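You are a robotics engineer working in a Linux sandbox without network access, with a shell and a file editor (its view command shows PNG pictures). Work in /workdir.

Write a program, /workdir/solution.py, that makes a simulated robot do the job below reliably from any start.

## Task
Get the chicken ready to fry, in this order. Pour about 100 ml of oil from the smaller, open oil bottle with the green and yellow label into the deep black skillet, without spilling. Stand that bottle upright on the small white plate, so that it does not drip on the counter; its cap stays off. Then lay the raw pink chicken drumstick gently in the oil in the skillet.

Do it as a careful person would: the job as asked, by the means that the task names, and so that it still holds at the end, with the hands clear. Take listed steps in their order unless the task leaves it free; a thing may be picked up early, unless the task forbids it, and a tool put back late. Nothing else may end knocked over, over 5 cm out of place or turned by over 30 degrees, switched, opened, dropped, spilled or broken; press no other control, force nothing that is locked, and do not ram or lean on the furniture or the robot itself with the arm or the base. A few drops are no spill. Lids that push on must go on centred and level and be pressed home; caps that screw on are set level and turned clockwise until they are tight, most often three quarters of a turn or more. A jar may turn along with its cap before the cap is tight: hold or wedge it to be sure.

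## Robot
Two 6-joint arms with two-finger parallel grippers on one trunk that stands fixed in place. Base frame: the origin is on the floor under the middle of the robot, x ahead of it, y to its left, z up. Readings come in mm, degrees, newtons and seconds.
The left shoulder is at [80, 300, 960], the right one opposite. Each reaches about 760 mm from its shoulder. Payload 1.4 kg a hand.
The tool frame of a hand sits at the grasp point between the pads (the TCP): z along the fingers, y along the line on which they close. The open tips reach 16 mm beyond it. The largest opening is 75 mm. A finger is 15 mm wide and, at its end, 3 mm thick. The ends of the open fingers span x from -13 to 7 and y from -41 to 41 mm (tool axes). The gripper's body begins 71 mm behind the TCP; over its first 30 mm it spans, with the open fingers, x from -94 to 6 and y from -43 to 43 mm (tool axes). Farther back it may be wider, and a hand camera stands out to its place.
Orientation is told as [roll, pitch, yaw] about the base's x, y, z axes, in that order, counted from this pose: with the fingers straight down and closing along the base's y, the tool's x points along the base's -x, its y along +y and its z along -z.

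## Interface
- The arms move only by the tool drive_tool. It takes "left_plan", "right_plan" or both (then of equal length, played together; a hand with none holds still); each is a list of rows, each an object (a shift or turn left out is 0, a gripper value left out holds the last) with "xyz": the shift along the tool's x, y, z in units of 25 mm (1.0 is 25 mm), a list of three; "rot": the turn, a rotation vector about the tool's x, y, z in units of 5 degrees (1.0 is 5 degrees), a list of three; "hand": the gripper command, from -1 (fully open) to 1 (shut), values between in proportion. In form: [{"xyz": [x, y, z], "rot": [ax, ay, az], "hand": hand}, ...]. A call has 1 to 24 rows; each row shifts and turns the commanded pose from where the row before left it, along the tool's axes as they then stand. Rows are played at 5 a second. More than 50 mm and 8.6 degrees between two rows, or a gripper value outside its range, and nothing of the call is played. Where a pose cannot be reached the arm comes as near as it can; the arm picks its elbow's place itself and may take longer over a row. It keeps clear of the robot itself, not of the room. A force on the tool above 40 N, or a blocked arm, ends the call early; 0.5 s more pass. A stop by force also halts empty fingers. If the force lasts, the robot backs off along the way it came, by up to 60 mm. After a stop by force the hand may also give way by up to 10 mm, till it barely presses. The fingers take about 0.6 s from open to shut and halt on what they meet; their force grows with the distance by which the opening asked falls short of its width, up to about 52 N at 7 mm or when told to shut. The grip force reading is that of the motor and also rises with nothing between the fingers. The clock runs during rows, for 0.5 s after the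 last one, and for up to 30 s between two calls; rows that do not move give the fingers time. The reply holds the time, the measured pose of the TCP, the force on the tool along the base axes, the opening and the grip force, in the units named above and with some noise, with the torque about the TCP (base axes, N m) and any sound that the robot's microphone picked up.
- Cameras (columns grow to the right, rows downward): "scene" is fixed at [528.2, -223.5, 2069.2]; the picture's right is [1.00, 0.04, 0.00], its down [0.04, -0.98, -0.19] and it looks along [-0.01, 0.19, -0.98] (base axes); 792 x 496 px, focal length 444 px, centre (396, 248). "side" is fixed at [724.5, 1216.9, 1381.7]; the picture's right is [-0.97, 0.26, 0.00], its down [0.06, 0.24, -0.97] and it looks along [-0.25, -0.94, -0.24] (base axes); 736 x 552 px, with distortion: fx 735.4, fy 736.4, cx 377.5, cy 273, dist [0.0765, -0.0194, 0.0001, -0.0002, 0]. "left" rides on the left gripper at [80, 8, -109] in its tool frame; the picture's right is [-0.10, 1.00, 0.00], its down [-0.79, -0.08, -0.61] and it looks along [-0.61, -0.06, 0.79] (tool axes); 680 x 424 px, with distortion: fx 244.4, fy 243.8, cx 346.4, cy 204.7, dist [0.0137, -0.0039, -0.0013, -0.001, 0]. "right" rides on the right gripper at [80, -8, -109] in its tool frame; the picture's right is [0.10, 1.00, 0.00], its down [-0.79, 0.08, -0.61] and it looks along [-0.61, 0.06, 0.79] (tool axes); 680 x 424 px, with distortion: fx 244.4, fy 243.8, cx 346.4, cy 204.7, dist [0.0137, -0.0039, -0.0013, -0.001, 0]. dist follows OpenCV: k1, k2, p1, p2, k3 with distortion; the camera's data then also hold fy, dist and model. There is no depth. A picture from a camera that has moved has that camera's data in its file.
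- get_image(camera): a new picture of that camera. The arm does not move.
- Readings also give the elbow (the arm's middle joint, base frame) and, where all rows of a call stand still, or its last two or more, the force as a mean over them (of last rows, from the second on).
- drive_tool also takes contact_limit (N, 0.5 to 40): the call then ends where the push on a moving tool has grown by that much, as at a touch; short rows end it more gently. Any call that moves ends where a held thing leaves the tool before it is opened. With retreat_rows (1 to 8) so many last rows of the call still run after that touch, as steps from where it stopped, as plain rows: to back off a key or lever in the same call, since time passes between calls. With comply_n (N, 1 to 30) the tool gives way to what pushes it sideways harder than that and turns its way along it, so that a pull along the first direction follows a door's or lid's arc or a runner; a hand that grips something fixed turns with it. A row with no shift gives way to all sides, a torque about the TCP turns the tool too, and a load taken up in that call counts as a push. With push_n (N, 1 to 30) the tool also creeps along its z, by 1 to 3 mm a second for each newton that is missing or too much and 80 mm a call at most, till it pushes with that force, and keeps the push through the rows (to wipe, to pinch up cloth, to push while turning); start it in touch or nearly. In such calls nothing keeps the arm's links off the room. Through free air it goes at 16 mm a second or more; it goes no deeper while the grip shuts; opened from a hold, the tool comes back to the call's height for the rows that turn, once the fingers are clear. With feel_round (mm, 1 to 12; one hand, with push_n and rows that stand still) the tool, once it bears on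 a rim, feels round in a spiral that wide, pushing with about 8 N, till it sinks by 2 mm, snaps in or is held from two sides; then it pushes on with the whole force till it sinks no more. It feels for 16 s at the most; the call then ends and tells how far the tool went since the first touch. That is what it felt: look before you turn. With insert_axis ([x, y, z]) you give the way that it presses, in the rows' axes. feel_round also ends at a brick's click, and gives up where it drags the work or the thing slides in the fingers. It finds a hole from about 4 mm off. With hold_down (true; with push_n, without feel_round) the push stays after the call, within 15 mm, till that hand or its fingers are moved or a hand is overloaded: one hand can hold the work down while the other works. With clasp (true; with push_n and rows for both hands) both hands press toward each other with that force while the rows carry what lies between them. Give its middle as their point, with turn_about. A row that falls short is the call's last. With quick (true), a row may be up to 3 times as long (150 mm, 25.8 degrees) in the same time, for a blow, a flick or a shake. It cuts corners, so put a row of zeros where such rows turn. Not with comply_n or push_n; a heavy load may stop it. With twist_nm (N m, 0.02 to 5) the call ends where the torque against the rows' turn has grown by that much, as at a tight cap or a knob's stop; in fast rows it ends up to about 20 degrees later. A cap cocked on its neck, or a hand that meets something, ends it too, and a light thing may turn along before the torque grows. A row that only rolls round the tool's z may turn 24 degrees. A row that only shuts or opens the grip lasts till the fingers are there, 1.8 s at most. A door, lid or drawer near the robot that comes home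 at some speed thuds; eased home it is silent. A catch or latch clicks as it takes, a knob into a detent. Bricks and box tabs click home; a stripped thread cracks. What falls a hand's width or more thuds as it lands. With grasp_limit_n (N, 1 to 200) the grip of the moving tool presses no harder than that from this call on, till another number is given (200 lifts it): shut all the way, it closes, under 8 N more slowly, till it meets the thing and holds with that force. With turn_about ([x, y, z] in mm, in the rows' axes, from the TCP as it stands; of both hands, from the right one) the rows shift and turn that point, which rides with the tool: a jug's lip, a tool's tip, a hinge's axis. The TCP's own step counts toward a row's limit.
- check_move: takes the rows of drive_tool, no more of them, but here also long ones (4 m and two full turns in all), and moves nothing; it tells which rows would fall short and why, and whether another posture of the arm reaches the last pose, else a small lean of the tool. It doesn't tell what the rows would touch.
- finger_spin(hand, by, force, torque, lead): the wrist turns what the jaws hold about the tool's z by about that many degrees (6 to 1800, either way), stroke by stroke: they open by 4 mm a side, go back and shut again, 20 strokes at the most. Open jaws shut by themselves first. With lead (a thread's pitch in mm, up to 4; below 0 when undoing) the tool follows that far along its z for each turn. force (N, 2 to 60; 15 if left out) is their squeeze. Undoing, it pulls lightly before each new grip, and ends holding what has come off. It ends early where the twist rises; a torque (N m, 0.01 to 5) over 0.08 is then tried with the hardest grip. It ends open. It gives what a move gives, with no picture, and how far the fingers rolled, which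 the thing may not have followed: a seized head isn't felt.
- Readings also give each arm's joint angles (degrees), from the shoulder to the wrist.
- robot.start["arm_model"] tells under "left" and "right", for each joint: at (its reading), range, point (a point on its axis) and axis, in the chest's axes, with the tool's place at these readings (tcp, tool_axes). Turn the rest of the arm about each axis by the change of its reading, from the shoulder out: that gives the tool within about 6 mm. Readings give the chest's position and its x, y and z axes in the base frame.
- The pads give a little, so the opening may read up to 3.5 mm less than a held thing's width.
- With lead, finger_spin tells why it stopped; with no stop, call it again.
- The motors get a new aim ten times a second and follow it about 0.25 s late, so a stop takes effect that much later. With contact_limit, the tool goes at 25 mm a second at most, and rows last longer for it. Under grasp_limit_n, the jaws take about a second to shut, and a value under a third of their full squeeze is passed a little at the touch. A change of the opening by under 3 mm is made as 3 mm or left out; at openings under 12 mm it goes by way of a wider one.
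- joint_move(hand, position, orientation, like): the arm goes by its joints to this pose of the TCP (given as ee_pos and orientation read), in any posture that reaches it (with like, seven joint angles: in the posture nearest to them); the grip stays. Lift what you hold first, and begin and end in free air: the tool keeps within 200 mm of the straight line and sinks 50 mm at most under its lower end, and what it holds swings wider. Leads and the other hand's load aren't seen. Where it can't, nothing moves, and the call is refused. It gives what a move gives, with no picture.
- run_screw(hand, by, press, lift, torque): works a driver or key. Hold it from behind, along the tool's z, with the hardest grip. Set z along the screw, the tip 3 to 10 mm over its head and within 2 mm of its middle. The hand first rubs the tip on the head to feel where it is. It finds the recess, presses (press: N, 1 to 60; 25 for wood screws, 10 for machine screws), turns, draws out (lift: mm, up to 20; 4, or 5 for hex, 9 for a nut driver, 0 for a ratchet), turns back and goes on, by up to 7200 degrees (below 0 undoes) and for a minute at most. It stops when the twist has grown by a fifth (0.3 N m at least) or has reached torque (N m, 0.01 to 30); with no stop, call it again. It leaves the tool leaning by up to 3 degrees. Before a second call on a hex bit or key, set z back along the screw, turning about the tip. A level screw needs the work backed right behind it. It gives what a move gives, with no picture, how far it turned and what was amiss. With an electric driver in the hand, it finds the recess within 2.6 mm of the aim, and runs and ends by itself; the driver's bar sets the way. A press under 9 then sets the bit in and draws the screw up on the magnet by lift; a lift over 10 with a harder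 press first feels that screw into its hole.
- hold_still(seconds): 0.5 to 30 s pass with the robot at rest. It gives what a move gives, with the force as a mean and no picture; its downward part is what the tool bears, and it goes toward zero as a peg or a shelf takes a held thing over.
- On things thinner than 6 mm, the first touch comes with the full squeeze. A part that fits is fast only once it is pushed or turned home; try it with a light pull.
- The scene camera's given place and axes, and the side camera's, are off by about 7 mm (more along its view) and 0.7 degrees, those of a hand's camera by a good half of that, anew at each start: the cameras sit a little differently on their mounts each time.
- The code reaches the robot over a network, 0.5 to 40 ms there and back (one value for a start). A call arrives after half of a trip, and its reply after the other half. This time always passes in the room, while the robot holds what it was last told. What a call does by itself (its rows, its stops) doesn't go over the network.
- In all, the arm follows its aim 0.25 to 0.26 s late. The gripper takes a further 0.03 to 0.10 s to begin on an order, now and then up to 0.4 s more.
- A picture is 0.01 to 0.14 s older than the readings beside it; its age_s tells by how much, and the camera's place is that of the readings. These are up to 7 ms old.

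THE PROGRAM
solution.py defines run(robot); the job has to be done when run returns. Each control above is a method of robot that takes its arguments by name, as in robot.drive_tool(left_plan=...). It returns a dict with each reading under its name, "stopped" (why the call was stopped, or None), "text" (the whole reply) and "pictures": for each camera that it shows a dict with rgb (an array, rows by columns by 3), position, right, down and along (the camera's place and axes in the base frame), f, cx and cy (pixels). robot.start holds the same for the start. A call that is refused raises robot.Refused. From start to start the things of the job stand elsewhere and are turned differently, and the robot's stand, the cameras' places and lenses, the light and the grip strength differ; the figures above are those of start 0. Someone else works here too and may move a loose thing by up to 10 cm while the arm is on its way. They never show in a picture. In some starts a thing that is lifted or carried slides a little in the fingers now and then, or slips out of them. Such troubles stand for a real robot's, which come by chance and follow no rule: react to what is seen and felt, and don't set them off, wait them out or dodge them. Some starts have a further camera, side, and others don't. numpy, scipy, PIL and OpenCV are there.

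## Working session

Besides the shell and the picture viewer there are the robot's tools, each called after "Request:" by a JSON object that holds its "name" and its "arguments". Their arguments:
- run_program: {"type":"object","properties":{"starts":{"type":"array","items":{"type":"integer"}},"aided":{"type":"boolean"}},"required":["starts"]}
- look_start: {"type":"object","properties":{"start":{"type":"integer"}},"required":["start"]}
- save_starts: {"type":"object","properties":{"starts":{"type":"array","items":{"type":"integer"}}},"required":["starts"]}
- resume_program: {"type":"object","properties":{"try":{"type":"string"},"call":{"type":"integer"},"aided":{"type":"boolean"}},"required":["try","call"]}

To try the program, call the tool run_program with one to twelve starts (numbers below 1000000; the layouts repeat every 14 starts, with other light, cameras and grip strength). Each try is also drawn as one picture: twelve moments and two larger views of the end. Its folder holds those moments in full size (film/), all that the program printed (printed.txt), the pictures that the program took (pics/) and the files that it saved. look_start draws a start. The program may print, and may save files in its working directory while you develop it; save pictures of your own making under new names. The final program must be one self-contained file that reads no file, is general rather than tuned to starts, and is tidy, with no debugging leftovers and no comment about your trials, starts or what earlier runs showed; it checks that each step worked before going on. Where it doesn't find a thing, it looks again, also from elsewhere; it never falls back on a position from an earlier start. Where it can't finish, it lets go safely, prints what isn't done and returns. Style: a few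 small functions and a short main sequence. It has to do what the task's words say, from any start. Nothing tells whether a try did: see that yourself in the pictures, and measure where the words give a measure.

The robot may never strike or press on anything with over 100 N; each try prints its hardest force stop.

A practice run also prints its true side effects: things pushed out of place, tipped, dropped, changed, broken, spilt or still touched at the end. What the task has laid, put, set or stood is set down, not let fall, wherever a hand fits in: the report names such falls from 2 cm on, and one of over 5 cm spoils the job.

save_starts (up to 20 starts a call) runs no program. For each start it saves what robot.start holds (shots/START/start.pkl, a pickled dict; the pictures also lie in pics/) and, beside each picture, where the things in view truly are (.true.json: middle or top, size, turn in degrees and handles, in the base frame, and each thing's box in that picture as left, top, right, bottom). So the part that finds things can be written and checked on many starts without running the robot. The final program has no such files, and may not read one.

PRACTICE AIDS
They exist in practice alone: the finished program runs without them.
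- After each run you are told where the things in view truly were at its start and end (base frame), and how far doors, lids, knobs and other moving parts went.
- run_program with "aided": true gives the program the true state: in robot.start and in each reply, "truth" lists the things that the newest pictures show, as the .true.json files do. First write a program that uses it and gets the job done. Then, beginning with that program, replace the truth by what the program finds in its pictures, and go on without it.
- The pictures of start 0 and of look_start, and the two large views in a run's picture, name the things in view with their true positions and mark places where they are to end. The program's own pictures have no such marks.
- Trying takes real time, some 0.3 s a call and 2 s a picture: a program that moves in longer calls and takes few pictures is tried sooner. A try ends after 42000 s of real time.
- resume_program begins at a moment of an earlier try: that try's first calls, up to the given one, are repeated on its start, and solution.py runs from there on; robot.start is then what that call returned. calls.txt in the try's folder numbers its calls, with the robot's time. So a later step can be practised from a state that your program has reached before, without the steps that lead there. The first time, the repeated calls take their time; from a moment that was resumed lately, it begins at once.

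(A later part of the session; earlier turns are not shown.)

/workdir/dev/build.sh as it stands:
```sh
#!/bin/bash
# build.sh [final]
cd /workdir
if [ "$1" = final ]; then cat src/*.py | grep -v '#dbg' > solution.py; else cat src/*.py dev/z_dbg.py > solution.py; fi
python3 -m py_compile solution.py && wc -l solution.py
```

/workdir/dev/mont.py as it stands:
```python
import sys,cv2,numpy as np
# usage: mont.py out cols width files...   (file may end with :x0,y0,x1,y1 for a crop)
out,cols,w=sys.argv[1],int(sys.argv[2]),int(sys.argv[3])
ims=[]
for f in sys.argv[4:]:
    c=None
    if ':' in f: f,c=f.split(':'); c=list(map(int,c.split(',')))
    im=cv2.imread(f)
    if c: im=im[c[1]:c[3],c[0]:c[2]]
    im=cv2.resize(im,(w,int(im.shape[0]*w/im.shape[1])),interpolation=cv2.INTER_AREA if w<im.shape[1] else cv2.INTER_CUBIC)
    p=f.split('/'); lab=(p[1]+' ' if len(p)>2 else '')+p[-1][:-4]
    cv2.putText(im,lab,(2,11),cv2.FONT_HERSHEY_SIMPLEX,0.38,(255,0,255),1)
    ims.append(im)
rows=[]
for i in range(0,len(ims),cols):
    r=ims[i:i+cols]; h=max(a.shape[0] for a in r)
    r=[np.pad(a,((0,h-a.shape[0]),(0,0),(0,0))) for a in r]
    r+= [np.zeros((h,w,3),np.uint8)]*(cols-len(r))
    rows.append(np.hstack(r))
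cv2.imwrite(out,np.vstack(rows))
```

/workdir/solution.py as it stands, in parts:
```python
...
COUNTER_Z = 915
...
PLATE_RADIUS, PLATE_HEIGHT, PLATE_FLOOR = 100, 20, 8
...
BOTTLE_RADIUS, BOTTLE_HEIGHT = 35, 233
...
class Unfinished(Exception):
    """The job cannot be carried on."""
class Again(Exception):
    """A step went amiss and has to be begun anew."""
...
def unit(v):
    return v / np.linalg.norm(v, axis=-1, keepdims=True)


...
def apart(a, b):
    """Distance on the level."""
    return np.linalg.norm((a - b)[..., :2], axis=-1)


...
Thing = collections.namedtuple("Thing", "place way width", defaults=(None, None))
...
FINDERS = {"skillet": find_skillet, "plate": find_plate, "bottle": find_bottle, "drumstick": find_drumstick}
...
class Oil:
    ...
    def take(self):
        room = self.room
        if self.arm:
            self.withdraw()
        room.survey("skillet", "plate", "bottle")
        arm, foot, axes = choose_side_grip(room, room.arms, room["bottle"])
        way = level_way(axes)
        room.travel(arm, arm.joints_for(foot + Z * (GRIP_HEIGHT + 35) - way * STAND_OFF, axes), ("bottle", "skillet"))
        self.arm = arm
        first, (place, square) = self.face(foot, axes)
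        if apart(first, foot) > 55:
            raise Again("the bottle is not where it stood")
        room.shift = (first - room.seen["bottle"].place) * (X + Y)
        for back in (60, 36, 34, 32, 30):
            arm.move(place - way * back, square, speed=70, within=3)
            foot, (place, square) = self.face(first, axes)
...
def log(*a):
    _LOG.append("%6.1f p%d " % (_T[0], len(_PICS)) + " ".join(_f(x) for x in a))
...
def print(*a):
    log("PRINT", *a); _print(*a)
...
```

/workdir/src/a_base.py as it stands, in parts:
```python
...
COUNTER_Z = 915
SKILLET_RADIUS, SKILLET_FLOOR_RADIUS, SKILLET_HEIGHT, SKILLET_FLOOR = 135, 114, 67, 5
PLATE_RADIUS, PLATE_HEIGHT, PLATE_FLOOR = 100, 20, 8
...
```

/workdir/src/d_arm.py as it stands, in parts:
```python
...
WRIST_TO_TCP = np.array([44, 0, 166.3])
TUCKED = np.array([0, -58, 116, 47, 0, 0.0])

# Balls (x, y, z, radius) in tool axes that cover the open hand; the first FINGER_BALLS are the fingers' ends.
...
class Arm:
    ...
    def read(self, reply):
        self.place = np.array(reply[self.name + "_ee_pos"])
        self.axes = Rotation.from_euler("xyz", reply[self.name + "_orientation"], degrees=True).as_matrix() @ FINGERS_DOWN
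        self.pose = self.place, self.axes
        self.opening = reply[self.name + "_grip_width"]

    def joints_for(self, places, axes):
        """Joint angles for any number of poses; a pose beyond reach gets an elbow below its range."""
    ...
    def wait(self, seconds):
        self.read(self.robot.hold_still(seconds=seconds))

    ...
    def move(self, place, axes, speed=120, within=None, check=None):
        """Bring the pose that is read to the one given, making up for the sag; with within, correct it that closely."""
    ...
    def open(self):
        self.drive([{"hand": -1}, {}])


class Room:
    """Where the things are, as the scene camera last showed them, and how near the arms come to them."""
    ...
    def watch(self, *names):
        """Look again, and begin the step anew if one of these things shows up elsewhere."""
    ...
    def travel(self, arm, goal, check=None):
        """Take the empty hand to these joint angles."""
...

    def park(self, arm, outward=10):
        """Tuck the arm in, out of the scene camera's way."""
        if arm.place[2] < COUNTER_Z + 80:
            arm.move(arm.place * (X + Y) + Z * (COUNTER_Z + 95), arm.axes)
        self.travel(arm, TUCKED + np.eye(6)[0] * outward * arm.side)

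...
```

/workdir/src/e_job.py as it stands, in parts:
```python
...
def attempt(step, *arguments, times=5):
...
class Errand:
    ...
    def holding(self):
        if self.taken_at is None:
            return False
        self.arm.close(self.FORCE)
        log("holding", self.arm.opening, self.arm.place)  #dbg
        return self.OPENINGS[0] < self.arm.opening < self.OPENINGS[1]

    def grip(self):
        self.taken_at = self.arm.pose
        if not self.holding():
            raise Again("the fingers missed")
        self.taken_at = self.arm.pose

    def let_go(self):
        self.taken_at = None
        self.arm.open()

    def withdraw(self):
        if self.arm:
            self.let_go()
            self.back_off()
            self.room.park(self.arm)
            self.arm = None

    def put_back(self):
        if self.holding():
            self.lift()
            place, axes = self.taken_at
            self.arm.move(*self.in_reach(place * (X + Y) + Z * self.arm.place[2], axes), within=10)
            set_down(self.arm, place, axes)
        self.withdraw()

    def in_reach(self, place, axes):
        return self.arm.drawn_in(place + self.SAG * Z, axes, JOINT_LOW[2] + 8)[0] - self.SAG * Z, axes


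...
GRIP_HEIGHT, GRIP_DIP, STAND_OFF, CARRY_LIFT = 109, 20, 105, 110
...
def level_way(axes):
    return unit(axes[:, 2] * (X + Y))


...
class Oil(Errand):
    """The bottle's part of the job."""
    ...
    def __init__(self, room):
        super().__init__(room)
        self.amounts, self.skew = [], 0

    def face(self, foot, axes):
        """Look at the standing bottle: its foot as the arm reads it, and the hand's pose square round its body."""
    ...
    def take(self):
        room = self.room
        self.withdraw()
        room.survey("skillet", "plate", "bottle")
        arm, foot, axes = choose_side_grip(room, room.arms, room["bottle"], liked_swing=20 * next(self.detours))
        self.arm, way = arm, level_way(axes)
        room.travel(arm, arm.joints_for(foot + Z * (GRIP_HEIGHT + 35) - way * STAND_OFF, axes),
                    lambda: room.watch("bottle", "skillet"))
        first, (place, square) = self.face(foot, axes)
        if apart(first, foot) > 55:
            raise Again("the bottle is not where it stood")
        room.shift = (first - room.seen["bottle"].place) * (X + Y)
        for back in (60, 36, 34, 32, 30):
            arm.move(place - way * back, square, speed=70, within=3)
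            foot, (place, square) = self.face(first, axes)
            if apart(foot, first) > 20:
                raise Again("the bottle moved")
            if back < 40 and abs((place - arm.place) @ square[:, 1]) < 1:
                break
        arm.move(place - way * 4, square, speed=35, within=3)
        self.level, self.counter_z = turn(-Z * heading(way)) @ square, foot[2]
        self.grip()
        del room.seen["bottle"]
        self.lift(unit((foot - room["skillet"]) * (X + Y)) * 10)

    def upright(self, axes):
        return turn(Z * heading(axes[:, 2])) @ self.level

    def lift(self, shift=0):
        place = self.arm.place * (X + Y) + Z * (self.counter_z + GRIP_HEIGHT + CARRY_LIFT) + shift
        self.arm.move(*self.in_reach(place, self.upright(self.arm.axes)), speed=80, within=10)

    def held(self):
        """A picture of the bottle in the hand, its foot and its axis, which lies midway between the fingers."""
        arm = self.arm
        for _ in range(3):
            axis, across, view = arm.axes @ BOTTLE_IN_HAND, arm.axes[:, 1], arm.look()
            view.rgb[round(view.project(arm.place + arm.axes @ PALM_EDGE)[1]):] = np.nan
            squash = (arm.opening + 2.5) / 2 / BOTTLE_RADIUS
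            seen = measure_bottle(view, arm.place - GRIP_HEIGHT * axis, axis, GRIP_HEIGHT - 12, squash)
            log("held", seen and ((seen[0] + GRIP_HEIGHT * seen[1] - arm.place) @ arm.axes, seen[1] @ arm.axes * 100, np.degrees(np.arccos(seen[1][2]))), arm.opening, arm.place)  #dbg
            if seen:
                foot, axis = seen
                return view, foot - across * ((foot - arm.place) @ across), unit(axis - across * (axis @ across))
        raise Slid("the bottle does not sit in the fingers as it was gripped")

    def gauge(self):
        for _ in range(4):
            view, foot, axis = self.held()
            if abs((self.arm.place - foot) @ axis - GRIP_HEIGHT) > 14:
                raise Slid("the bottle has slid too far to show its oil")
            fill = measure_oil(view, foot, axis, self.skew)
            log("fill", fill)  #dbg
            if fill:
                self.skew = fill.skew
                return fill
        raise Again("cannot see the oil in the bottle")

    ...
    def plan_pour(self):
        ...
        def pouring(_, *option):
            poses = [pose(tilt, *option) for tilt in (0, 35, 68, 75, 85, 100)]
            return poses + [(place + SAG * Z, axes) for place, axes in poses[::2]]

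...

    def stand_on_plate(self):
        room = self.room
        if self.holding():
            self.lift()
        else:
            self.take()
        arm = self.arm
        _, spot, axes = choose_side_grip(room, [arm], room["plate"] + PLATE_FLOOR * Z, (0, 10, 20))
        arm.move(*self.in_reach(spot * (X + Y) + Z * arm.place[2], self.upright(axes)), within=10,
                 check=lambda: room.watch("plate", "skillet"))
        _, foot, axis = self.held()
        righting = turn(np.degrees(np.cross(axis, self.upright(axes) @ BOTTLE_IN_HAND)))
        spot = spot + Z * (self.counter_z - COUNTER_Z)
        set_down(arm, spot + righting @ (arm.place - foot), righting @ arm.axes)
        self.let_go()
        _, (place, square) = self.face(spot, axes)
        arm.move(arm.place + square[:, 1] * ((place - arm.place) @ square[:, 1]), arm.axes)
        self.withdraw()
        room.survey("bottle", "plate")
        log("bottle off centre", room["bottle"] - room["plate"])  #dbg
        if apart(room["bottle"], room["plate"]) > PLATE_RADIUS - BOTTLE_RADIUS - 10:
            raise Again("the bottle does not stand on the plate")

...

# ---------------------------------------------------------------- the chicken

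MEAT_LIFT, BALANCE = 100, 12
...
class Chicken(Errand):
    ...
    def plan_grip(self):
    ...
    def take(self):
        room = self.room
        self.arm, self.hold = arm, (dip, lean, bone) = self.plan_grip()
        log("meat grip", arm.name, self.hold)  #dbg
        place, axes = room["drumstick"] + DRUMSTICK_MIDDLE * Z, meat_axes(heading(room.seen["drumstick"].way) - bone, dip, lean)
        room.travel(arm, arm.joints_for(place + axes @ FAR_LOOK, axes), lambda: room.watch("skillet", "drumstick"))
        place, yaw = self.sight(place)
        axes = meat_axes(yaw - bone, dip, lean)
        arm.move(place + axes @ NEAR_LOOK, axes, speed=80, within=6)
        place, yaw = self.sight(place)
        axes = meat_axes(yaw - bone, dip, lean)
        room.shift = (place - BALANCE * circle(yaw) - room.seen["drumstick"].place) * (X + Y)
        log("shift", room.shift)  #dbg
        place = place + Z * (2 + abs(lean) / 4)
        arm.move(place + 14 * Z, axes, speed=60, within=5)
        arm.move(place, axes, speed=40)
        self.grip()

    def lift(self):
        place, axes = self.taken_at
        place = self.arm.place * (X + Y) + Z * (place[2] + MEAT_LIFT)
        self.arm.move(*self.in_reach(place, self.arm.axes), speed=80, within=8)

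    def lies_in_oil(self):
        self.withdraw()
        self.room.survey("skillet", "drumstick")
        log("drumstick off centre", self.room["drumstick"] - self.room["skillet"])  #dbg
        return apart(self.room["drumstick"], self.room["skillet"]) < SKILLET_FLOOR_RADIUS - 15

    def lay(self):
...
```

```bash
cd /workdir && python3 - <<'E'
p='src/d_arm.py'; s=open(p).read()
def rep(a,b,new):
    global s
    i=s.index(a); j=s.index(b,i) if b else len(s)
    s=s[:i]+new+s[j:]
def sub(a,b,n=1):
    global s
    assert s.count(a)==n,(a,s.count(a))
    s=s.replace(a,b)
rep("    def park(self",None,'''    def park(self, posture=TUCKED):
        """Take both arms to this posture of the left one, by default out of the scene camera's way."""
        for arm in sorted(self.arms, key=lambda arm: -apart(arm.place, arm.base)):
            goal = posture * (arm.side, 1, 1, 1, arm.side, arm.side)
            if arm.place[2] < COUNTER_Z + 80:
                arm.move(arm.place * (X + Y) + Z * (COUNTER_Z + 95), arm.axes)
            if np.abs(arm.joints_for(*arm.pose) - goal).max() > 6:
                self.travel(arm, goal)

    def survey(self, *names):
        """Find these things afresh, if need be with the arms turned elsewhere and through the hands' cameras."""
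        missing = list(names)
        for posture, cameras in LOOKS:
            self.park(posture)
            for view in map(self.view, cameras):
                found = {name: thing for name in missing if (thing := FINDERS[name](view))}
                self.seen.update(found)
                missing = [name for name in missing if name not in found]
                if not missing:
                    return
        raise Unfinished(f"cannot find the {' and the '.join(missing)}")

''')
sub("TUCKED = np.array([0, -58, 116, 47, 0, 0.0])\n",'''TUCKED = np.array([10, -58, 116, 47, 0, 0])
LOOKS = ([(TUCKED + (outward, 0, 0, 0, 0, 0), ("scene", "scene")) for outward in (0, 50, -30)]
         + [(np.array([outward, -10, 58, 80, 0, 90]), ("left", "right")) for outward in (40, 0, -30)])
''')
open(p,'w').write(s)

p='src/e_job.py'; s=open(p).read()
sub('''    def let_go(self):''','''    def pick_up(self):
        if not self.holding():
            self.withdraw()
            self.take()
        self.lift()

    def let_go(self):''')
sub('''            self.room.park(self.arm)
            self.arm = None
''','''            self.arm = None
        self.room.park()
''')
sub('''        self.amounts, self.skew = [], 0
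''','''        self.amounts, self.skew, self.slid = [], 0, False
''')
sub('''        self.withdraw()
        room.survey("skillet", "plate", "bottle")''','''        room.survey("skillet", "plate", "bottle")''')
sub('''        self.arm, way = arm, level_way(axes)
''','''        way = level_way(axes)
''')
sub('''        first, (place, square) = self.face(foot, axes)
''','''        self.arm, self.slid = arm, False
        first, (place, square) = self.face(foot, axes)
''')
sub('''        self.lift(unit((foot - room["skillet"]) * (X + Y)) * 10)
''','')
rep("    def lift(self, shift=0):","    def held(self)",'''    def lift(self):
        arm = self.arm
        away = unit((arm.place - self.room["skillet"]) * (X + Y))
        place = arm.place * (X + Y) + 10 * away + Z * (self.counter_z + GRIP_HEIGHT + CARRY_LIFT)
        arm.move(*self.in_reach(place, self.upright(arm.axes)), speed=80, within=10)

''')
sub('''        raise Slid("the bottle does not sit''','''        self.slid = True
        raise Again("the bottle does not sit''')
sub('''                raise Slid("the bottle has''','''                self.slid = True
                raise Again("the bottle has''')
sub('''        room = self.room
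        if self.holding():
            self.lift()
        else:
            self.take()
        self.tilted''','''        room = self.room
        if self.slid:
            self.put_back()
        self.pick_up()
        self.tilted''')
rep("    def stand_on_plate(self):","        _, spot, axes = choose_side_grip",'''    def stands_on_plate(self):
        self.withdraw()
        self.room.survey("bottle", "plate")
        log("bottle off centre", self.room["bottle"] - self.room["plate"])  #dbg
        return apart(self.room["bottle"], self.room["plate"]) < PLATE_RADIUS - BOTTLE_RADIUS - 10

    def stand_on_plate(self):
        if not self.holding() and self.stands_on_plate():
            return
        self.pick_up()
        room, arm = self.room, self.arm
''')
rep('''        self.withdraw()
        room.survey("bottle", "plate")''',"# ---------------------------------------------------------------- the chicken",'''        if not self.stands_on_plate():
            raise Again("the bottle does not stand on the plate")

    def back_off(self):
        arm = self.arm
        self.room.seen.setdefault("bottle", Thing(arm.place * (X + Y) + COUNTER_Z * Z - self.room.shift))
        arm.move(arm.place - level_way(arm.axes) * 40 + Z * 4, arm.axes, speed=40)
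        arm.move(arm.place - level_way(arm.axes) * 55 + Z * 25, arm.axes)


''')
sub('''        self.arm, self.hold = arm, (dip, lean, bone) = self.plan_grip()
''','''        room.survey("skillet", "drumstick")
        arm, self.hold = self.plan_grip()
        dip, lean, bone = self.hold
''')
sub('''lambda: room.watch("skillet", "drumstick"))
''','''lambda: room.watch("skillet", "drumstick"))
        self.arm = arm
''')
sub('''        place, axes = self.taken_at
        place = self.arm.place * (X + Y) + Z * (place[2] + MEAT_LIFT)
''','''        place = self.arm.place * (X + Y) + Z * (self.taken_at[0][2] + MEAT_LIFT)
''')
sub('''        if not self.holding():
            if self.lies_in_oil():
                return
            self.take()
        self.lift()
''','''        if not self.holding() and self.lies_in_oil():
            return
        self.pick_up()
''')
open(p,'w').write(s)
E
cat > dev/spill_tail.py <<'E'

def _run(robot):
    room = Room(robot)
    oil = Oil(room)
    attempt(oil.pick_up)
    room.seen["skillet"] = Thing(room.seen["plate"].place, X)
    room.watch = lambda *n: None
    oil.counter_z += 10
    attempt(oil.pour)
    oil.arm.wait(3)
E
cat > dev/look_tail.py <<'E'

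def _run(robot):
    room = Room(robot)
    room.park()
    for posture, cameras in LOOKS:
        attempt(room.park, posture)
        for c in cameras:
            v = room.view(c)
            log(c, [(n, t.place - room.seen[n].place) for n in room.seen if (t := FINDERS[n](v))])
    room.park()
E
dev/build.sh && cat dev/look_tail.py >> solution.py
```

```text
1106 solution.py
```

Request:
{"name": "run_program", "arguments": {"starts": [1,4], "aided": true}}

```text
start 1: the program ran to its end; ended at 74 s after 42 calls; force stops 0; side effects: none; picture: runs/015_start1/film.png
truly, at the start (base frame, mm): oil bottle middle [525.0, -205.0, 1031.0], turned -9.0 degrees; deep skillet middle [641.0, -11.0, 962.0], turned 0.0 degrees; side plate middle [482.0, -403.0, 925.0], turned -167.0 degrees; chicken drumstick middle [482.0, 287.0, 938.0], turned 0.0 degrees; chicken tray middle [500.0, 330.0, 929.0], turned 90.0 degrees; biscuit middle [398.0, 535.0, 931.0]; biscuit middle [517.0, 531.0, 931.0]; right pan cupboard drawer middle [537.0, 320.0, 783.0], slid to 0.0 (shut 0.0, open 360.0); lid middle [500.0, -700.0, 991.0], turned 0.0 degrees; biscuit middle [398.0, 630.0, 931.0]; sour cream tub middle [500.0, -700.0, 954.0], turned 0.0 degrees; right baking cupboard drawer middle [537.0, -458.0, 783.0], slid to 0.0 (shut 0.0, open 360.0); biscuit middle [514.0, 628.0, 931.0]; baking sheet middle [462.0, 678.0, 926.0], turned -1.0 degrees
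truly, at the end (base frame, mm): oil bottle middle [525.0, -205.0, 1031.0], turned -9.0 degrees; deep skillet middle [641.0, -11.0, 962.0], turned 0.0 degrees; side plate middle [482.0, -403.0, 925.0], turned -167.0 degrees; chicken drumstick middle [482.0, 287.0, 938.0], turned 0.0 degrees; chicken tray middle [500.0, 330.0, 929.0], turned 90.0 degrees; biscuit middle [398.0, 535.0, 931.0]; biscuit middle [517.0, 531.0, 931.0]; biscuit middle [398.0, 630.0, 931.0]; biscuit middle [514.0, 628.0, 931.0]; right pan cupboard drawer middle [537.0, 320.0, 783.0], slid to 0.0 (shut 0.0, open 360.0); baking sheet middle [462.0, 678.0, 926.0], turned -1.0 degrees; biscuit middle [396.0, 726.0, 931.0]; lid middle [500.0, -700.0, 991.0], turned 0.0 degrees
truly, parts that move: right pan cupboard drawer slides from 0 (shut) to 360 (open) mm: 0 at the start, 0 to 0 on the way, 0 at the end; right baking cupboard drawer slides from 0 (shut) to 360 (open) mm: 0 at the start, 0 to 0 on the way, 0 at the end

start 4: the program ran to its end; ended at 79 s after 44 calls; force stops 0; side effects: none; picture: runs/015_start4/film.png
truly, at the start (base frame, mm): oil bottle middle [672.0, -153.0, 1031.0], turned -18.0 degrees; deep skillet middle [691.0, 39.0, 962.0], turned 0.0 degrees; side plate middle [530.0, -381.0, 925.0], turned 142.0 degrees; chicken drumstick middle [532.0, 337.0, 938.0], turned 0.0 degrees; chicken tray middle [550.0, 380.0, 929.0], turned 90.0 degrees; right pan cupboard drawer middle [587.0, 370.0, 783.0], slid to 0.0 (shut 0.0, open 360.0); right baking cupboard drawer middle [587.0, -408.0, 783.0], slid to 0.0 (shut 0.0, open 360.0); biscuit middle [448.0, 585.0, 931.0]; biscuit middle [567.0, 581.0, 931.0]; left baking cupboard drawer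 middle [587.0, -33.0, 783.0], slid to 0.0 (shut 0.0, open 360.0); biscuit middle [448.0, 680.0, 931.0]; sour cream tub middle [550.0, -650.0, 954.0], turned 0.0 degrees; lid middle [550.0, -650.0, 991.0], turned 0.0 degrees
truly, at the end (base frame, mm): oil bottle middle [672.0, -153.0, 1031.0], turned -18.0 degrees; deep skillet middle [691.0, 39.0, 962.0], turned 0.0 degrees; side plate middle [530.0, -381.0, 925.0], turned 142.0 degrees; chicken drumstick middle [532.0, 337.0, 938.0], turned 0.0 degrees; chicken tray middle [550.0, 380.0, 929.0], turned 90.0 degrees; biscuit middle [448.0, 585.0, 931.0]; lid middle [550.0, -650.0, 991.0], turned 0.0 degrees; biscuit middle [567.0, 581.0, 931.0]; biscuit middle [448.0, 680.0, 931.0]; sour cream tub middle [550.0, -650.0, 954.0], turned 0.0 degrees
truly, parts that move: right pan cupboard drawer slides from 0 (shut) to 360 (open) mm: 0 at the start, 0 to 0 on the way, 0 at the end; right baking cupboard drawer slides from 0 (shut) to 360 (open) mm: 0 at the start, 0 to 0 on the way, 0 at the end; left baking cupboard drawer slides from 0 (shut) to 360 (open) mm: 0 at the start, 0 to 0 on the way, 0 at the end
```

```bash
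cd /workdir && cat runs/015_start1/log.txt runs/015_start4/log.txt | cut -c1-200; python3 dev/mont.py dev/a.png 3 460 $(ls runs/015_start1/pics/*_{left,right}.png | grep -v 000_ | sort)
```

```text
  10.4 p1 scene ((skillet [0.0 0.0 0.0]) (plate [0.0 0.0 0.0]) (bottle [0.0 0.0 0.0]) (drumstick [-0.2 0.1 0.0]))
  10.4 p2 scene ((skillet [0.0 0.0 0.0]) (plate [0.0 0.0 0.0]) (bottle [0.0 0.0 0.0]) (drumstick [-0.1 0.1 0.0]))
  19.2 p3 scene ((skillet [0.0 0.0 0.0]) (plate [0.0 0.0 0.0]) (bottle [0.0 0.0 0.0]) (drumstick [-0.1 0.1 0.0]))
  19.2 p4 scene ((skillet [0.0 0.0 0.0]) (plate [0.0 0.0 0.0]) (bottle [0.0 0.0 0.0]) (drumstick [-0.1 0.0 0.0]))
  30.5 p5 scene ((skillet [0.0 0.0 0.0]) (plate [0.0 0.0 0.0]) (bottle [0.0 0.0 0.0]) (drumstick [-0.2 0.0 0.0]))
  30.5 p6 scene ((skillet [0.0 0.0 0.0]) (plate [0.0 0.0 0.0]) (bottle [0.0 0.0 0.0]) (drumstick [-0.2 -0.0 0.0]))
  42.5 p7 left ()
  42.5 p8 right ()
  50.9 p9 left ((drumstick [28.0 18.1 0.0]))
  50.9 p10 right ((plate [-5.0 -2.5 0.0]) (bottle [-15.0 -10.5 0.0]))
  58.6 p11 left ((skillet [27.5 -2.5 0.0]) (plate [5.0 -5.0 0.0]))
  58.6 p12 right ((drumstick [-27.1 -45.1 0.0]))
  16.1 p1 scene ((skillet [0.0 0.0 0.0]) (plate [0.0 0.0 0.0]) (bottle [0.0 0.0 0.0]) (drumstick [-0.1 -0.1 0.0]))
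  16.1 p2 scene ((skillet [0.0 0.0 0.0]) (plate [0.0 0.0 0.0]) (bottle [0.0 0.0 0.0]) (drumstick [-0.1 -0.1 0.0]))
  24.8 p3 scene ((skillet [0.0 0.0 0.0]) (plate [0.0 0.0 0.0]) (bottle [0.0 0.0 0.0]) (drumstick [-0.1 -0.1 0.0]))
  24.8 p4 scene ((skillet [0.0 0.0 0.0]) (plate [0.0 0.0 0.0]) (bottle [0.0 0.0 0.0]) (drumstick [-0.1 -0.1 0.0]))
  36.0 p5 scene ((skillet [0.0 0.0 0.0]) (plate [0.0 0.0 0.0]) (bottle [0.0 0.0 0.0]) (drumstick [-0.2 -0.1 0.0]))
  36.0 p6 scene ((skillet [0.0 0.0 0.0]) (plate [0.0 0.0 0.0]) (bottle [0.0 0.0 0.0]) (drumstick [-0.1 -0.1 0.0]))
  48.0 p7 left ()
  48.0 p8 right ()
  56.5 p9 left ((plate [-17.5 30.0 0.0]) (drumstick [1.0 -14.9 0.0]))
  56.5 p10 right ((skillet [15.0 7.5 0.0]) (plate [7.5 -7.5 0.0]) (bottle [36.0 9.0 0.0]))
  63.9 p11 left ((skillet [-10.0 20.0 0.0]) (plate [-10.0 12.5 0.0]))
  63.9 p12 right ((skillet [12.5 7.5 0.0]))
```

View /workdir/dev/a.png

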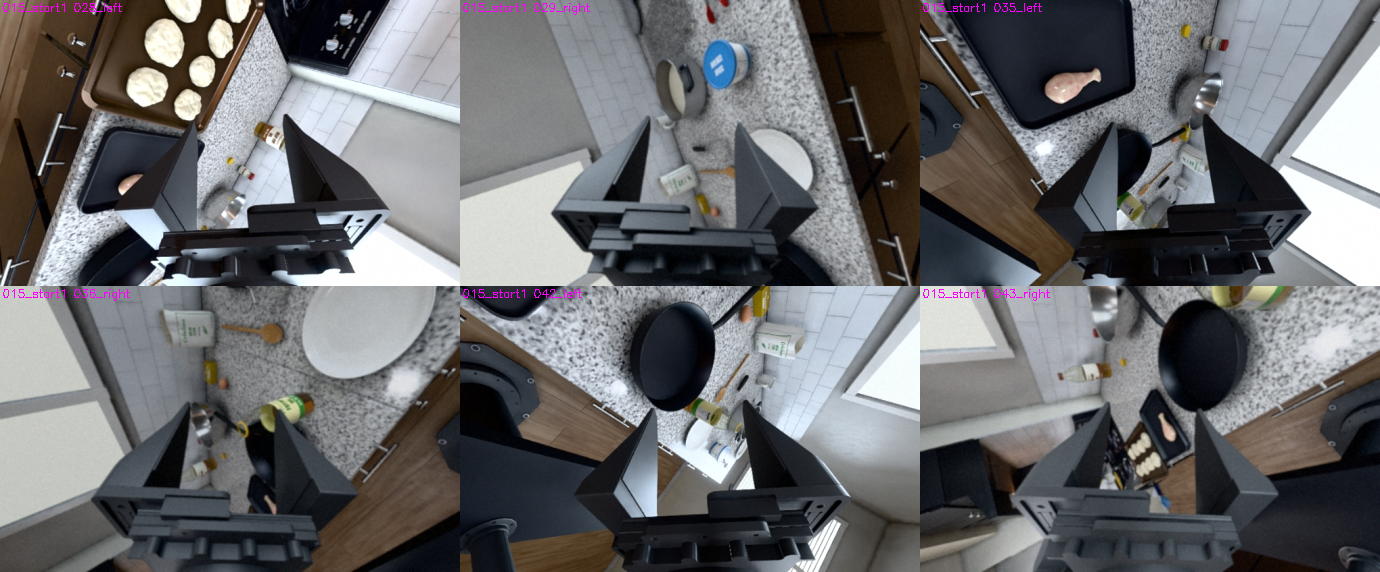

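```bash
cd /workdir && sed -i 's/for outward in (40, 0, -30)\])/for outward in (0, -25, 40)])/' src/d_arm.py && dev/build.sh && cat dev/spill_tail.py >> solution.py
```

```text
1106 solution.py
```

Request:
{"name": "run_program", "arguments": {"starts": [0,10,3,8], "aided": true}}

```text
start 0: the program ran to its end; ended at 36 s after 23 calls; force stops 0; side effects: oil is still touched; picture: runs/016_start0/film.png
truly, at the start (base frame, mm): oil bottle middle [492.0, -184.0, 1031.0], turned -31.0 degrees; deep skillet middle [691.0, 39.0, 962.0], turned 0.0 degrees; side plate middle [514.0, -379.0, 925.0], turned 104.0 degrees; chicken drumstick middle [532.0, 337.0, 938.0], turned 0.0 degrees; chicken tray middle [550.0, 380.0, 929.0], turned 90.0 degrees; right pan cupboard drawer middle [587.0, 370.0, 783.0], slid to 0.0 (shut 0.0, open 360.0); right baking cupboard drawer middle [587.0, -408.0, 783.0], slid to 0.0 (shut 0.0, open 360.0); biscuit middle [448.0, 585.0, 931.0]; biscuit middle [567.0, 581.0, 931.0]; left baking cupboard drawer middle [587.0, -33.0, 783.0], slid to 0.0 (shut 0.0, open 360.0); biscuit middle [448.0, 680.0, 931.0]; sour cream tub middle [550.0, -650.0, 954.0], turned 0.0 degrees; lid middle [550.0, -650.0, 991.0], turned 0.0 degrees
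truly, at the end (base frame, mm): oil bottle middle [490.0, -187.0, 1155.0], turned -28.0 degrees; deep skillet middle [691.0, 39.0, 962.0], turned 0.0 degrees; side plate middle [514.0, -379.0, 925.0], turned 104.0 degrees; chicken drumstick middle [532.0, 337.0, 938.0], turned 0.0 degrees; chicken tray middle [550.0, 380.0, 929.0], turned 90.0 degrees; biscuit middle [448.0, 585.0, 931.0]; left baking cupboard drawer middle [587.0, -33.0, 783.0], slid to 0.0 (shut 0.0, open 360.0); wooden spoon middle [840.0, -300.0, 923.0], turned -177.0 degrees; right baking cupboard drawer middle [587.0, -408.0, 783.0], slid to 0.0 (shut 0.0, open 360.0); biscuit middle [567.0, 581.0, 931.0]; biscuit middle [448.0, 680.0, 931.0]
truly, parts that move: right pan cupboard drawer slides from 0 (shut) to 360 (open) mm: 0 at the start, 0 to 0 on the way, 0 at the end; right baking cupboard drawer slides from 0 (shut) to 360 (open) mm: 0 at the start, 0 to 0 on the way, 0 at the end; left baking cupboard drawer slides from 0 (shut) to 360 (open) mm: 0 at the start, 0 to 0 on the way, 0 at the end
NameError: name 'SAG' is not defined

start 10: the program ran to its end; ended at 64 s after 50 calls; force stops 0; side effects: oil is still touched; picture: runs/016_start10/film.png
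truly, at the start (base frame, mm): oil bottle middle [437.0, -154.0, 1031.0], turned 78.0 degrees; deep skillet middle [691.0, 39.0, 962.0], turned 0.0 degrees; side plate middle [495.0, -352.0, 925.0], turned -2.0 degrees; chicken drumstick middle [532.0, 337.0, 938.0], turned 0.0 degrees; chicken tray middle [550.0, 380.0, 929.0], turned 90.0 degrees; right pan cupboard drawer middle [587.0, 370.0, 783.0], slid to 0.0 (shut 0.0, open 360.0); biscuit middle [448.0, 585.0, 931.0]; right baking cupboard drawer middle [587.0, -408.0, 783.0], slid to 0.0 (shut 0.0, open 360.0); left baking cupboard drawer middle [587.0, -33.0, 783.0], slid to 0.0 (shut 0.0, open 360.0); biscuit middle [567.0, 581.0, 931.0]; biscuit middle [448.0, 680.0, 931.0]
truly, at the end (base frame, mm): oil bottle middle [411.0, -157.0, 1158.0], turned 79.0 degrees; deep skillet middle [691.0, 39.0, 962.0], turned 0.0 degrees; side plate middle [495.0, -352.0, 925.0], turned -2.0 degrees; chicken drumstick middle [532.0, 337.0, 938.0], turned 0.0 degrees; chicken tray middle [550.0, 380.0, 929.0], turned 90.0 degrees; biscuit middle [448.0, 585.0, 931.0]; biscuit middle [567.0, 581.0, 931.0]; biscuit middle [448.0, 680.0, 931.0]; left baking cupboard drawer middle [587.0, -33.0, 783.0], slid to 0.0 (shut 0.0, open 360.0)
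truly, parts that move: right pan cupboard drawer slides from 0 (shut) to 360 (open) mm: 0 at the start, 0 to 0 on the way, 0 at the end; right baking cupboard drawer slides from 0 (shut) to 360 (open) mm: 0 at the start, 0 to 0 on the way, 0 at the end; left baking cupboard drawer slides from 0 (shut) to 360 (open) mm: 0 at the start, 0 to 0 on the way, 0 at the end
pick_up: the right arm was stopped: stopped in row 10 (right hand): the held thing left the tool; the commanded pose is now the measured one
NameError: name 'SAG' is not defined

start 3: the program ran to its end; ended at 32 s after 23 calls; force stops 0; side effects: oil is still touched; picture: runs/016_start3/film.png
truly, at the start (base frame, mm): oil bottle middle [515.0, -179.0, 1031.0], turned 0.0 degrees; deep skillet middle [641.0, -11.0, 962.0], turned 0.0 degrees; side plate middle [519.0, -363.0, 925.0], turned 89.0 degrees; chicken drumstick middle [482.0, 287.0, 938.0], turned 0.0 degrees; chicken tray middle [500.0, 330.0, 929.0], turned 90.0 degrees; biscuit middle [398.0, 535.0, 931.0]; biscuit middle [517.0, 531.0, 931.0]; right pan cupboard drawer middle [537.0, 320.0, 783.0], slid to 0.0 (shut 0.0, open 360.0); lid middle [500.0, -700.0, 991.0], turned 0.0 degrees; biscuit middle [398.0, 630.0, 931.0]; sour cream tub middle [500.0, -700.0, 954.0], turned 0.0 degrees; right baking cupboard drawer middle [537.0, -458.0, 783.0], slid to 0.0 (shut 0.0, open 360.0); biscuit middle [514.0, 628.0, 931.0]; baking sheet middle [462.0, 678.0, 926.0], turned -1.0 degrees; biscuit middle [396.0, 726.0, 931.0]
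truly, at the end (base frame, mm): oil bottle middle [516.0, -183.0, 1155.0], turned 2.0 degrees; deep skillet middle [641.0, -11.0, 962.0], turned 0.0 degrees; side plate middle [519.0, -363.0, 925.0], turned 89.0 degrees; chicken drumstick middle [482.0, 287.0, 938.0], turned 0.0 degrees; chicken tray middle [500.0, 330.0, 929.0], turned 90.0 degrees; biscuit middle [398.0, 535.0, 931.0]; biscuit middle [517.0, 531.0, 931.0]; biscuit middle [398.0, 630.0, 931.0]; left baking cupboard drawer middle [537.0, -83.0, 783.0], slid to 0.0 (shut 0.0, open 360.0); wooden spoon middle [790.0, -350.0, 923.0], turned -177.0 degrees; biscuit middle [514.0, 628.0, 931.0]; right pan cupboard drawer middle [537.0, 320.0, 783.0], slid to 0.0 (shut 0.0, open 360.0); baking sheet middle [462.0, 678.0, 926.0], turned -1.0 degrees; potato masher middle [780.0, -460.0, 945.0], turned 176.0 degrees; biscuit middle [396.0, 726.0, 931.0]
truly, parts that move: right pan cupboard drawer slides from 0 (shut) to 360 (open) mm: 0 at the start, 0 to 0 on the way, 0 at the end; right baking cupboard drawer slides from 0 (shut) to 360 (open) mm: 0 at the start, 0 to 0 on the way, 0 at the end; left baking cupboard drawer slides from 0 (shut) to 360 (open) mm: 0 at the start, 0 to 0 on the way, 0 at the end
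NameError: name 'SAG' is not defined

start 8: the program ran to its end; ended at 38 s after 29 calls; force stops 0; side effects: oil is still touched; picture: runs/016_start8/film.png
truly, at the start (base frame, mm): oil bottle middle [565.0, -79.0, 1031.0], turned 0.0 degrees; deep skillet middle [691.0, 89.0, 962.0], turned 0.0 degrees; side plate middle [532.0, -345.0, 925.0], turned 28.0 degrees; chicken drumstick middle [532.0, 387.0, 938.0], turned 0.0 degrees; chicken tray middle [550.0, 430.0, 929.0], turned 90.0 degrees; right baking cupboard drawer middle [587.0, -358.0, 783.0], slid to 0.0 (shut 0.0, open 360.0); right pan cupboard drawer middle [587.0, 420.0, 783.0], slid to 0.0 (shut 0.0, open 360.0); biscuit middle [448.0, 635.0, 931.0]; sour cream tub middle [550.0, -600.0, 954.0], turned 0.0 degrees; lid middle [550.0, -600.0, 991.0], turned 0.0 degrees; left baking cupboard drawer middle [587.0, 17.0, 783.0], slid to 0.0 (shut 0.0, open 360.0); biscuit middle [567.0, 631.0, 931.0]
truly, at the end (base frame, mm): oil bottle middle [565.0, -75.0, 1147.0], turned 1.0 degrees; deep skillet middle [691.0, 89.0, 962.0], turned 0.0 degrees; side plate middle [532.0, -345.0, 925.0], turned 28.0 degrees; chicken drumstick middle [532.0, 387.0, 938.0], turned 0.0 degrees; chicken tray middle [550.0, 430.0, 929.0], turned 90.0 degrees; left baking cupboard drawer middle [587.0, 17.0, 783.0], slid to 0.0 (shut 0.0, open 360.0); wooden spoon middle [840.0, -250.0, 923.0], turned -177.0 degrees; biscuit middle [448.0, 635.0, 931.0]; potato masher middle [830.0, -360.0, 945.0], turned 176.0 degrees; egg middle [957.0, -22.0, 935.0], turned -25.0 degrees
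truly, parts that move: right baking cupboard drawer slides from 0 (shut) to 360 (open) mm: 0 at the start, 0 to 0 on the way, 0 at the end; right pan cupboard drawer slides from 0 (shut) to 360 (open) mm: 0 at the start, 0 to 0 on the way, 0 at the end; left baking cupboard drawer slides from 0 (shut) to 360 (open) mm: 0 at the start, 0 to 0 on the way, 0 at the end
NameError: name 'SAG' is not defined
```

```bash
cd /workdir && sed -i 's/(place + SAG \* Z, axes) for place, axes in poses/(place + self.SAG * Z, axes) for place, axes in poses/' src/e_job.py && cat > dev/names.py <<'E'
import dis,builtins,types,re,sys
src=open('/workdir/solution.py').read(); g={}; exec(compile(src,'s','exec'),g)
used=set()
def walk(c):
    for i in dis.get_instructions(c):
        if i.opname in('LOAD_GLOBAL','LOAD_NAME'):
            used.add(i.argval)
            if i.opname=='LOAD_GLOBAL' and i.argval not in g and not hasattr(builtins,i.argval): print('UNDEFINED',i.argval,c.co_name)
    for k in c.co_consts:
        if isinstance(k,types.CodeType): walk(k)
walk(compile(src,'s','exec'))
print('unused:',[n for n in g if n not in used and not n.startswith('__') and n!='run'])
for a in set(re.findall(r'(?:self|room|arm|oil|chicken|errand)\.(\w+)',src)):
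    if not re.search(r'def %s\(|self\.%s\b[^\n(]* = |for self\.%s |^    [\w, ]*\b%s\b[\w, ]* = '%(a,a,a,a),src,re.M): print('ATTR?',a)
E
echo 'python3 dev/names.py' >> dev/build.sh; dev/build.sh; cut -c1-170 runs/016_start10/log.txt | grep -v " met " | head -32
```

```text
1106 solution.py
unused: ['SKILLET_FLOOR']
  15.7 p1 grip_on_the_bottle right (0 0) 53.3
  18.6 p2 watch bottle [0.5 0.5 0.0]
  18.6 p2 watch skillet [0.0 0.0 0.0]
  19.9 p3 watch bottle [0.5 -1.0 0.0]
  19.9 p3 watch skillet [0.0 0.0 0.0]
  19.9 p4 camera 98.3 [-1.4 -3.1 -4.3]
  19.9 p4 face [428.8 -143.8 904.0] [6.4 -8.0 99.5] [338.9 -192.2 1061.7] [-1.4 -3.1 -4.3]
  22.3 p5 face [430.3 -150.7 904.8] [9.2 -6.6 99.4] [380.7 -171.9 1013.2] [-1.4 -3.1 -4.3]
  24.2 p6 face [428.9 -149.5 907.9] [9.7 -6.5 99.3] [407.6 -170.8 1013.5] [-1.4 -3.1 -4.3]
  25.2 p7 face [429.2 -149.1 907.7] [9.5 -6.5 99.3] [410.2 -169.5 1017.7] [-1.4 -3.1 -4.3]
  26.2 p8 face [429.2 -149.2 907.4] [9.4 -6.6 99.3] [409.6 -167.4 1016.1] [-1.4 -3.1 -4.3]
  30.9 p8 holding 66.9 [436.2 -156.9 1016.5]
  34.0 p8 REPLY stopped in row 10 (right hand): the held thing left the tool; the commanded pose is now the measured one stopped in row 10 (right hand): the held thing le
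  34.0 p8 PRINT pick_up: the right arm was stopped: stopped in row 10 (right hand): the held thing left the tool; the commanded pose is now the measured one
  35.5 p8 holding 32.5 [432.8 -161.6 1114.2]
  43.8 p9 grip_on_the_bottle right (20 0) 53.3
  47.4 p10 watch bottle [0.5 -1.0 0.0]
  47.4 p10 watch skillet [0.0 0.0 0.0]
  48.9 p11 watch bottle [0.5 -1.0 0.0]
  48.9 p11 watch skillet [0.0 0.0 0.0]
  48.9 p12 face [405.9 -146.9 909.1] [8.9 -7.4 99.3] [334.9 -221.2 1060.8] [-1.4 -3.1 -4.3]
  51.2 p13 face [405.6 -154.6 909.5] [12.0 -4.5 99.2] [371.9 -194.9 1018.8] [-1.4 -3.1 -4.3]
  53.2 p14 face [405.6 -155.1 910.7] [12.7 -3.9 99.1] [393.8 -183.9 1018.6] [-1.4 -3.1 -4.3]
  57.4 p14 holding 66.9 [416.5 -162.0 1019.5]
  63.0 p14 holding 66.9 [411.9 -168.4 1120.7]
  64.1 p14 Traceback (most recent call last):
  File "solution.py", line 1101, in run
    _run(_Spy(robot))
    ~~~~^^^^^^^^^^^^^
  File "solution.py", line 1115, in _run
    attempt(oil.pour)
    ~~~~~~~^^^^^^^^^^
```

```bash
cd /workdir && sed -i 's/SKILLET_HEIGHT, SKILLET_FLOOR = 135, 114, 67, 5/SKILLET_HEIGHT = 135, 114, 67/' src/a_base.py && dev/build.sh && cat dev/spill_tail.py >> solution.py
```

```text
1106 solution.py
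unused: []
```

Request:
{"name": "run_program", "arguments": {"starts": [0,10,3,8], "aided": true}}

```text
start 0: the program ran to its end; ended at 113 s after 119 calls; force stops 0; side effects: oil is still touched; picture: runs/017_start0/film.png
truly, at the start (base frame, mm): oil bottle middle [492.0, -184.0, 1031.0], turned -31.0 degrees; deep skillet middle [691.0, 39.0, 962.0], turned 0.0 degrees; side plate middle [514.0, -379.0, 925.0], turned 104.0 degrees; chicken drumstick middle [532.0, 337.0, 938.0], turned 0.0 degrees; chicken tray middle [550.0, 380.0, 929.0], turned 90.0 degrees; right pan cupboard drawer middle [587.0, 370.0, 783.0], slid to 0.0 (shut 0.0, open 360.0); right baking cupboard drawer middle [587.0, -408.0, 783.0], slid to 0.0 (shut 0.0, open 360.0); biscuit middle [448.0, 585.0, 931.0]; biscuit middle [567.0, 581.0, 931.0]; left baking cupboard drawer middle [587.0, -33.0, 783.0], slid to 0.0 (shut 0.0, open 360.0); biscuit middle [448.0, 680.0, 931.0]; sour cream tub middle [550.0, -650.0, 954.0], turned 0.0 degrees; lid middle [550.0, -650.0, 991.0], turned 0.0 degrees
truly, at the end (base frame, mm): oil bottle middle [527.0, -233.0, 1159.0], turned -45.0 degrees; deep skillet middle [691.0, 39.0, 962.0], turned 0.0 degrees; side plate middle [514.0, -379.0, 925.0], turned 104.0 degrees; chicken drumstick middle [532.0, 337.0, 938.0], turned 0.0 degrees; chicken tray middle [550.0, 380.0, 929.0], turned 90.0 degrees; biscuit middle [448.0, 585.0, 931.0]; wooden spoon middle [840.0, -300.0, 923.0], turned -177.0 degrees; potato masher middle [830.0, -410.0, 945.0], turned 176.0 degrees; right baking cupboard drawer middle [587.0, -408.0, 783.0], slid to 0.0 (shut 0.0, open 360.0); left baking cupboard drawer middle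 [587.0, -33.0, 783.0], slid to 0.0 (shut 0.0, open 360.0); biscuit middle [567.0, 581.0, 931.0]; biscuit middle [448.0, 680.0, 931.0]; lid middle [550.0, -650.0, 991.0], turned 0.0 degrees
truly, parts that move: right pan cupboard drawer slides from 0 (shut) to 360 (open) mm: 0 at the start, 0 to 0 on the way, 0 at the end; right baking cupboard drawer slides from 0 (shut) to 360 (open) mm: 0 at the start, 0 to 0 on the way, 0 at the end; left baking cupboard drawer slides from 0 (shut) to 360 (open) mm: 0 at the start, 0 to 0 on the way, 0 at the end
Poured 104 ml.

start 10: the program ran to its end; ended at 118 s after 135 calls; force stops 0; side effects: oil is still touched; picture: runs/017_start10/film.png
truly, at the start (base frame, mm): oil bottle middle [437.0, -154.0, 1031.0], turned 78.0 degrees; deep skillet middle [691.0, 39.0, 962.0], turned 0.0 degrees; side plate middle [495.0, -352.0, 925.0], turned -2.0 degrees; chicken drumstick middle [532.0, 337.0, 938.0], turned 0.0 degrees; chicken tray middle [550.0, 380.0, 929.0], turned 90.0 degrees; right pan cupboard drawer middle [587.0, 370.0, 783.0], slid to 0.0 (shut 0.0, open 360.0); biscuit middle [448.0, 585.0, 931.0]; right baking cupboard drawer middle [587.0, -408.0, 783.0], slid to 0.0 (shut 0.0, open 360.0); left baking cupboard drawer middle [587.0, -33.0, 783.0], slid to 0.0 (shut 0.0, open 360.0); biscuit middle [567.0, 581.0, 931.0]; biscuit middle [448.0, 680.0, 931.0]
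truly, at the end (base frame, mm): oil bottle middle [495.0, -203.0, 1161.0], turned 58.0 degrees; deep skillet middle [691.0, 39.0, 962.0], turned 0.0 degrees; side plate middle [495.0, -352.0, 925.0], turned -2.0 degrees; chicken drumstick middle [532.0, 337.0, 938.0], turned 0.0 degrees; chicken tray middle [550.0, 380.0, 929.0], turned 90.0 degrees; biscuit middle [448.0, 585.0, 931.0]; wooden spoon middle [840.0, -300.0, 923.0], turned -177.0 degrees; biscuit middle [567.0, 581.0, 931.0]; left baking cupboard drawer middle [587.0, -33.0, 783.0], slid to 0.0 (shut 0.0, open 360.0); biscuit middle [448.0, 680.0, 931.0]; right baking cupboard drawer middle [587.0, -408.0, 783.0], slid to 0.0 (shut 0.0, open 360.0)
truly, parts that move: right pan cupboard drawer slides from 0 (shut) to 360 (open) mm: 0 at the start, 0 to 0 on the way, 0 at the end; right baking cupboard drawer slides from 0 (shut) to 360 (open) mm: 0 at the start, 0 to 0 on the way, 0 at the end; left baking cupboard drawer slides from 0 (shut) to 360 (open) mm: 0 at the start, 0 to 0 on the way, 0 at the end
Poured 109 ml.

start 3: the program ran to its end; ended at 100 s after 109 calls; force stops 0; side effects: oil is still touched; picture: runs/017_start3/film.png
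truly, at the start (base frame, mm): oil bottle middle [515.0, -179.0, 1031.0], turned 0.0 degrees; deep skillet middle [641.0, -11.0, 962.0], turned 0.0 degrees; side plate middle [519.0, -363.0, 925.0], turned 89.0 degrees; chicken drumstick middle [482.0, 287.0, 938.0], turned 0.0 degrees; chicken tray middle [500.0, 330.0, 929.0], turned 90.0 degrees; biscuit middle [398.0, 535.0, 931.0]; biscuit middle [517.0, 531.0, 931.0]; right pan cupboard drawer middle [537.0, 320.0, 783.0], slid to 0.0 (shut 0.0, open 360.0); lid middle [500.0, -700.0, 991.0], turned 0.0 degrees; biscuit middle [398.0, 630.0, 931.0]; sour cream tub middle [500.0, -700.0, 954.0], turned 0.0 degrees; right baking cupboard drawer middle [537.0, -458.0, 783.0], slid to 0.0 (shut 0.0, open 360.0); biscuit middle [514.0, 628.0, 931.0]; baking sheet middle [462.0, 678.0, 926.0], turned -1.0 degrees; biscuit middle [396.0, 726.0, 931.0]
truly, at the end (base frame, mm): oil bottle middle [536.0, -227.0, 1156.0], turned -13.0 degrees; deep skillet middle [641.0, -11.0, 962.0], turned 0.0 degrees; side plate middle [519.0, -363.0, 925.0], turned 89.0 degrees; chicken drumstick middle [482.0, 287.0, 938.0], turned 0.0 degrees; chicken tray middle [500.0, 330.0, 929.0], turned 90.0 degrees; biscuit middle [398.0, 535.0, 931.0]; biscuit middle [517.0, 531.0, 931.0]; wooden spoon middle [790.0, -350.0, 923.0], turned -177.0 degrees; biscuit middle [398.0, 630.0, 931.0]; left baking cupboard drawer middle [537.0, -83.0, 783.0], slid to 0.0 (shut 0.0, open 360.0); potato masher middle [780.0, -460.0, 945.0], turned 176.0 degrees; biscuit middle [514.0, 628.0, 931.0]; right pan cupboard drawer middle [537.0, 320.0, 783.0], slid to 0.0 (shut 0.0, open 360.0); baking sheet middle [462.0, 678.0, 926.0], turned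 -1.0 degrees; right baking cupboard drawer middle [537.0, -458.0, 783.0], slid to 0.0 (shut 0.0, open 360.0); biscuit middle [396.0, 726.0, 931.0]
truly, parts that move: right pan cupboard drawer slides from 0 (shut) to 360 (open) mm: 0 at the start, 0 to 0 on the way, 0 at the end; right baking cupboard drawer slides from 0 (shut) to 360 (open) mm: 0 at the start, 0 to 0 on the way, 0 at the end; left baking cupboard drawer slides from 0 (shut) to 360 (open) mm: 0 at the start, 0 to 0 on the way, 0 at the end
Poured 91 ml.

start 8: the program ran to its end; ended at 100 s after 106 calls; force stops 0; side effects: oil is still touched; picture: runs/017_start8/film.png
truly, at the start (base frame, mm): oil bottle middle [565.0, -79.0, 1031.0], turned 0.0 degrees; deep skillet middle [691.0, 89.0, 962.0], turned 0.0 degrees; side plate middle [532.0, -345.0, 925.0], turned 28.0 degrees; chicken drumstick middle [532.0, 387.0, 938.0], turned 0.0 degrees; chicken tray middle [550.0, 430.0, 929.0], turned 90.0 degrees; right baking cupboard drawer middle [587.0, -358.0, 783.0], slid to 0.0 (shut 0.0, open 360.0); right pan cupboard drawer middle [587.0, 420.0, 783.0], slid to 0.0 (shut 0.0, open 360.0); biscuit middle [448.0, 635.0, 931.0]; sour cream tub middle [550.0, -600.0, 954.0], turned 0.0 degrees; lid middle [550.0, -600.0, 991.0], turned 0.0 degrees; left baking cupboard drawer middle [587.0, 17.0, 783.0], slid to 0.0 (shut 0.0, open 360.0); biscuit middle [567.0, 631.0, 931.0]
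truly, at the end (base frame, mm): oil bottle middle [552.0, -209.0, 1163.0], turned -18.0 degrees; deep skillet middle [691.0, 89.0, 962.0], turned 0.0 degrees; side plate middle [532.0, -345.0, 925.0], turned 28.0 degrees; chicken drumstick middle [532.0, 387.0, 938.0], turned 0.0 degrees; chicken tray middle [550.0, 430.0, 929.0], turned 90.0 degrees; wooden spoon middle [840.0, -250.0, 923.0], turned -177.0 degrees; potato masher middle [830.0, -360.0, 945.0], turned 176.0 degrees; biscuit middle [448.0, 635.0, 931.0]; right baking cupboard drawer middle [587.0, -358.0, 783.0], slid to 0.0 (shut 0.0, open 360.0); lid middle [550.0, -600.0, 991.0], turned 0.0 degrees; left baking cupboard drawer middle [587.0, 17.0, 783.0], slid to 0.0 (shut 0.0, open 360.0)
truly, parts that move: right baking cupboard drawer slides from 0 (shut) to 360 (open) mm: 0 at the start, 0 to 0 on the way, 0 at the end; right pan cupboard drawer slides from 0 (shut) to 360 (open) mm: 0 at the start, 0 to 0 on the way, 0 at the end; left baking cupboard drawer slides from 0 (shut) to 360 (open) mm: 0 at the start, 0 to 0 on the way, 0 at the end
Poured 102 ml.
```

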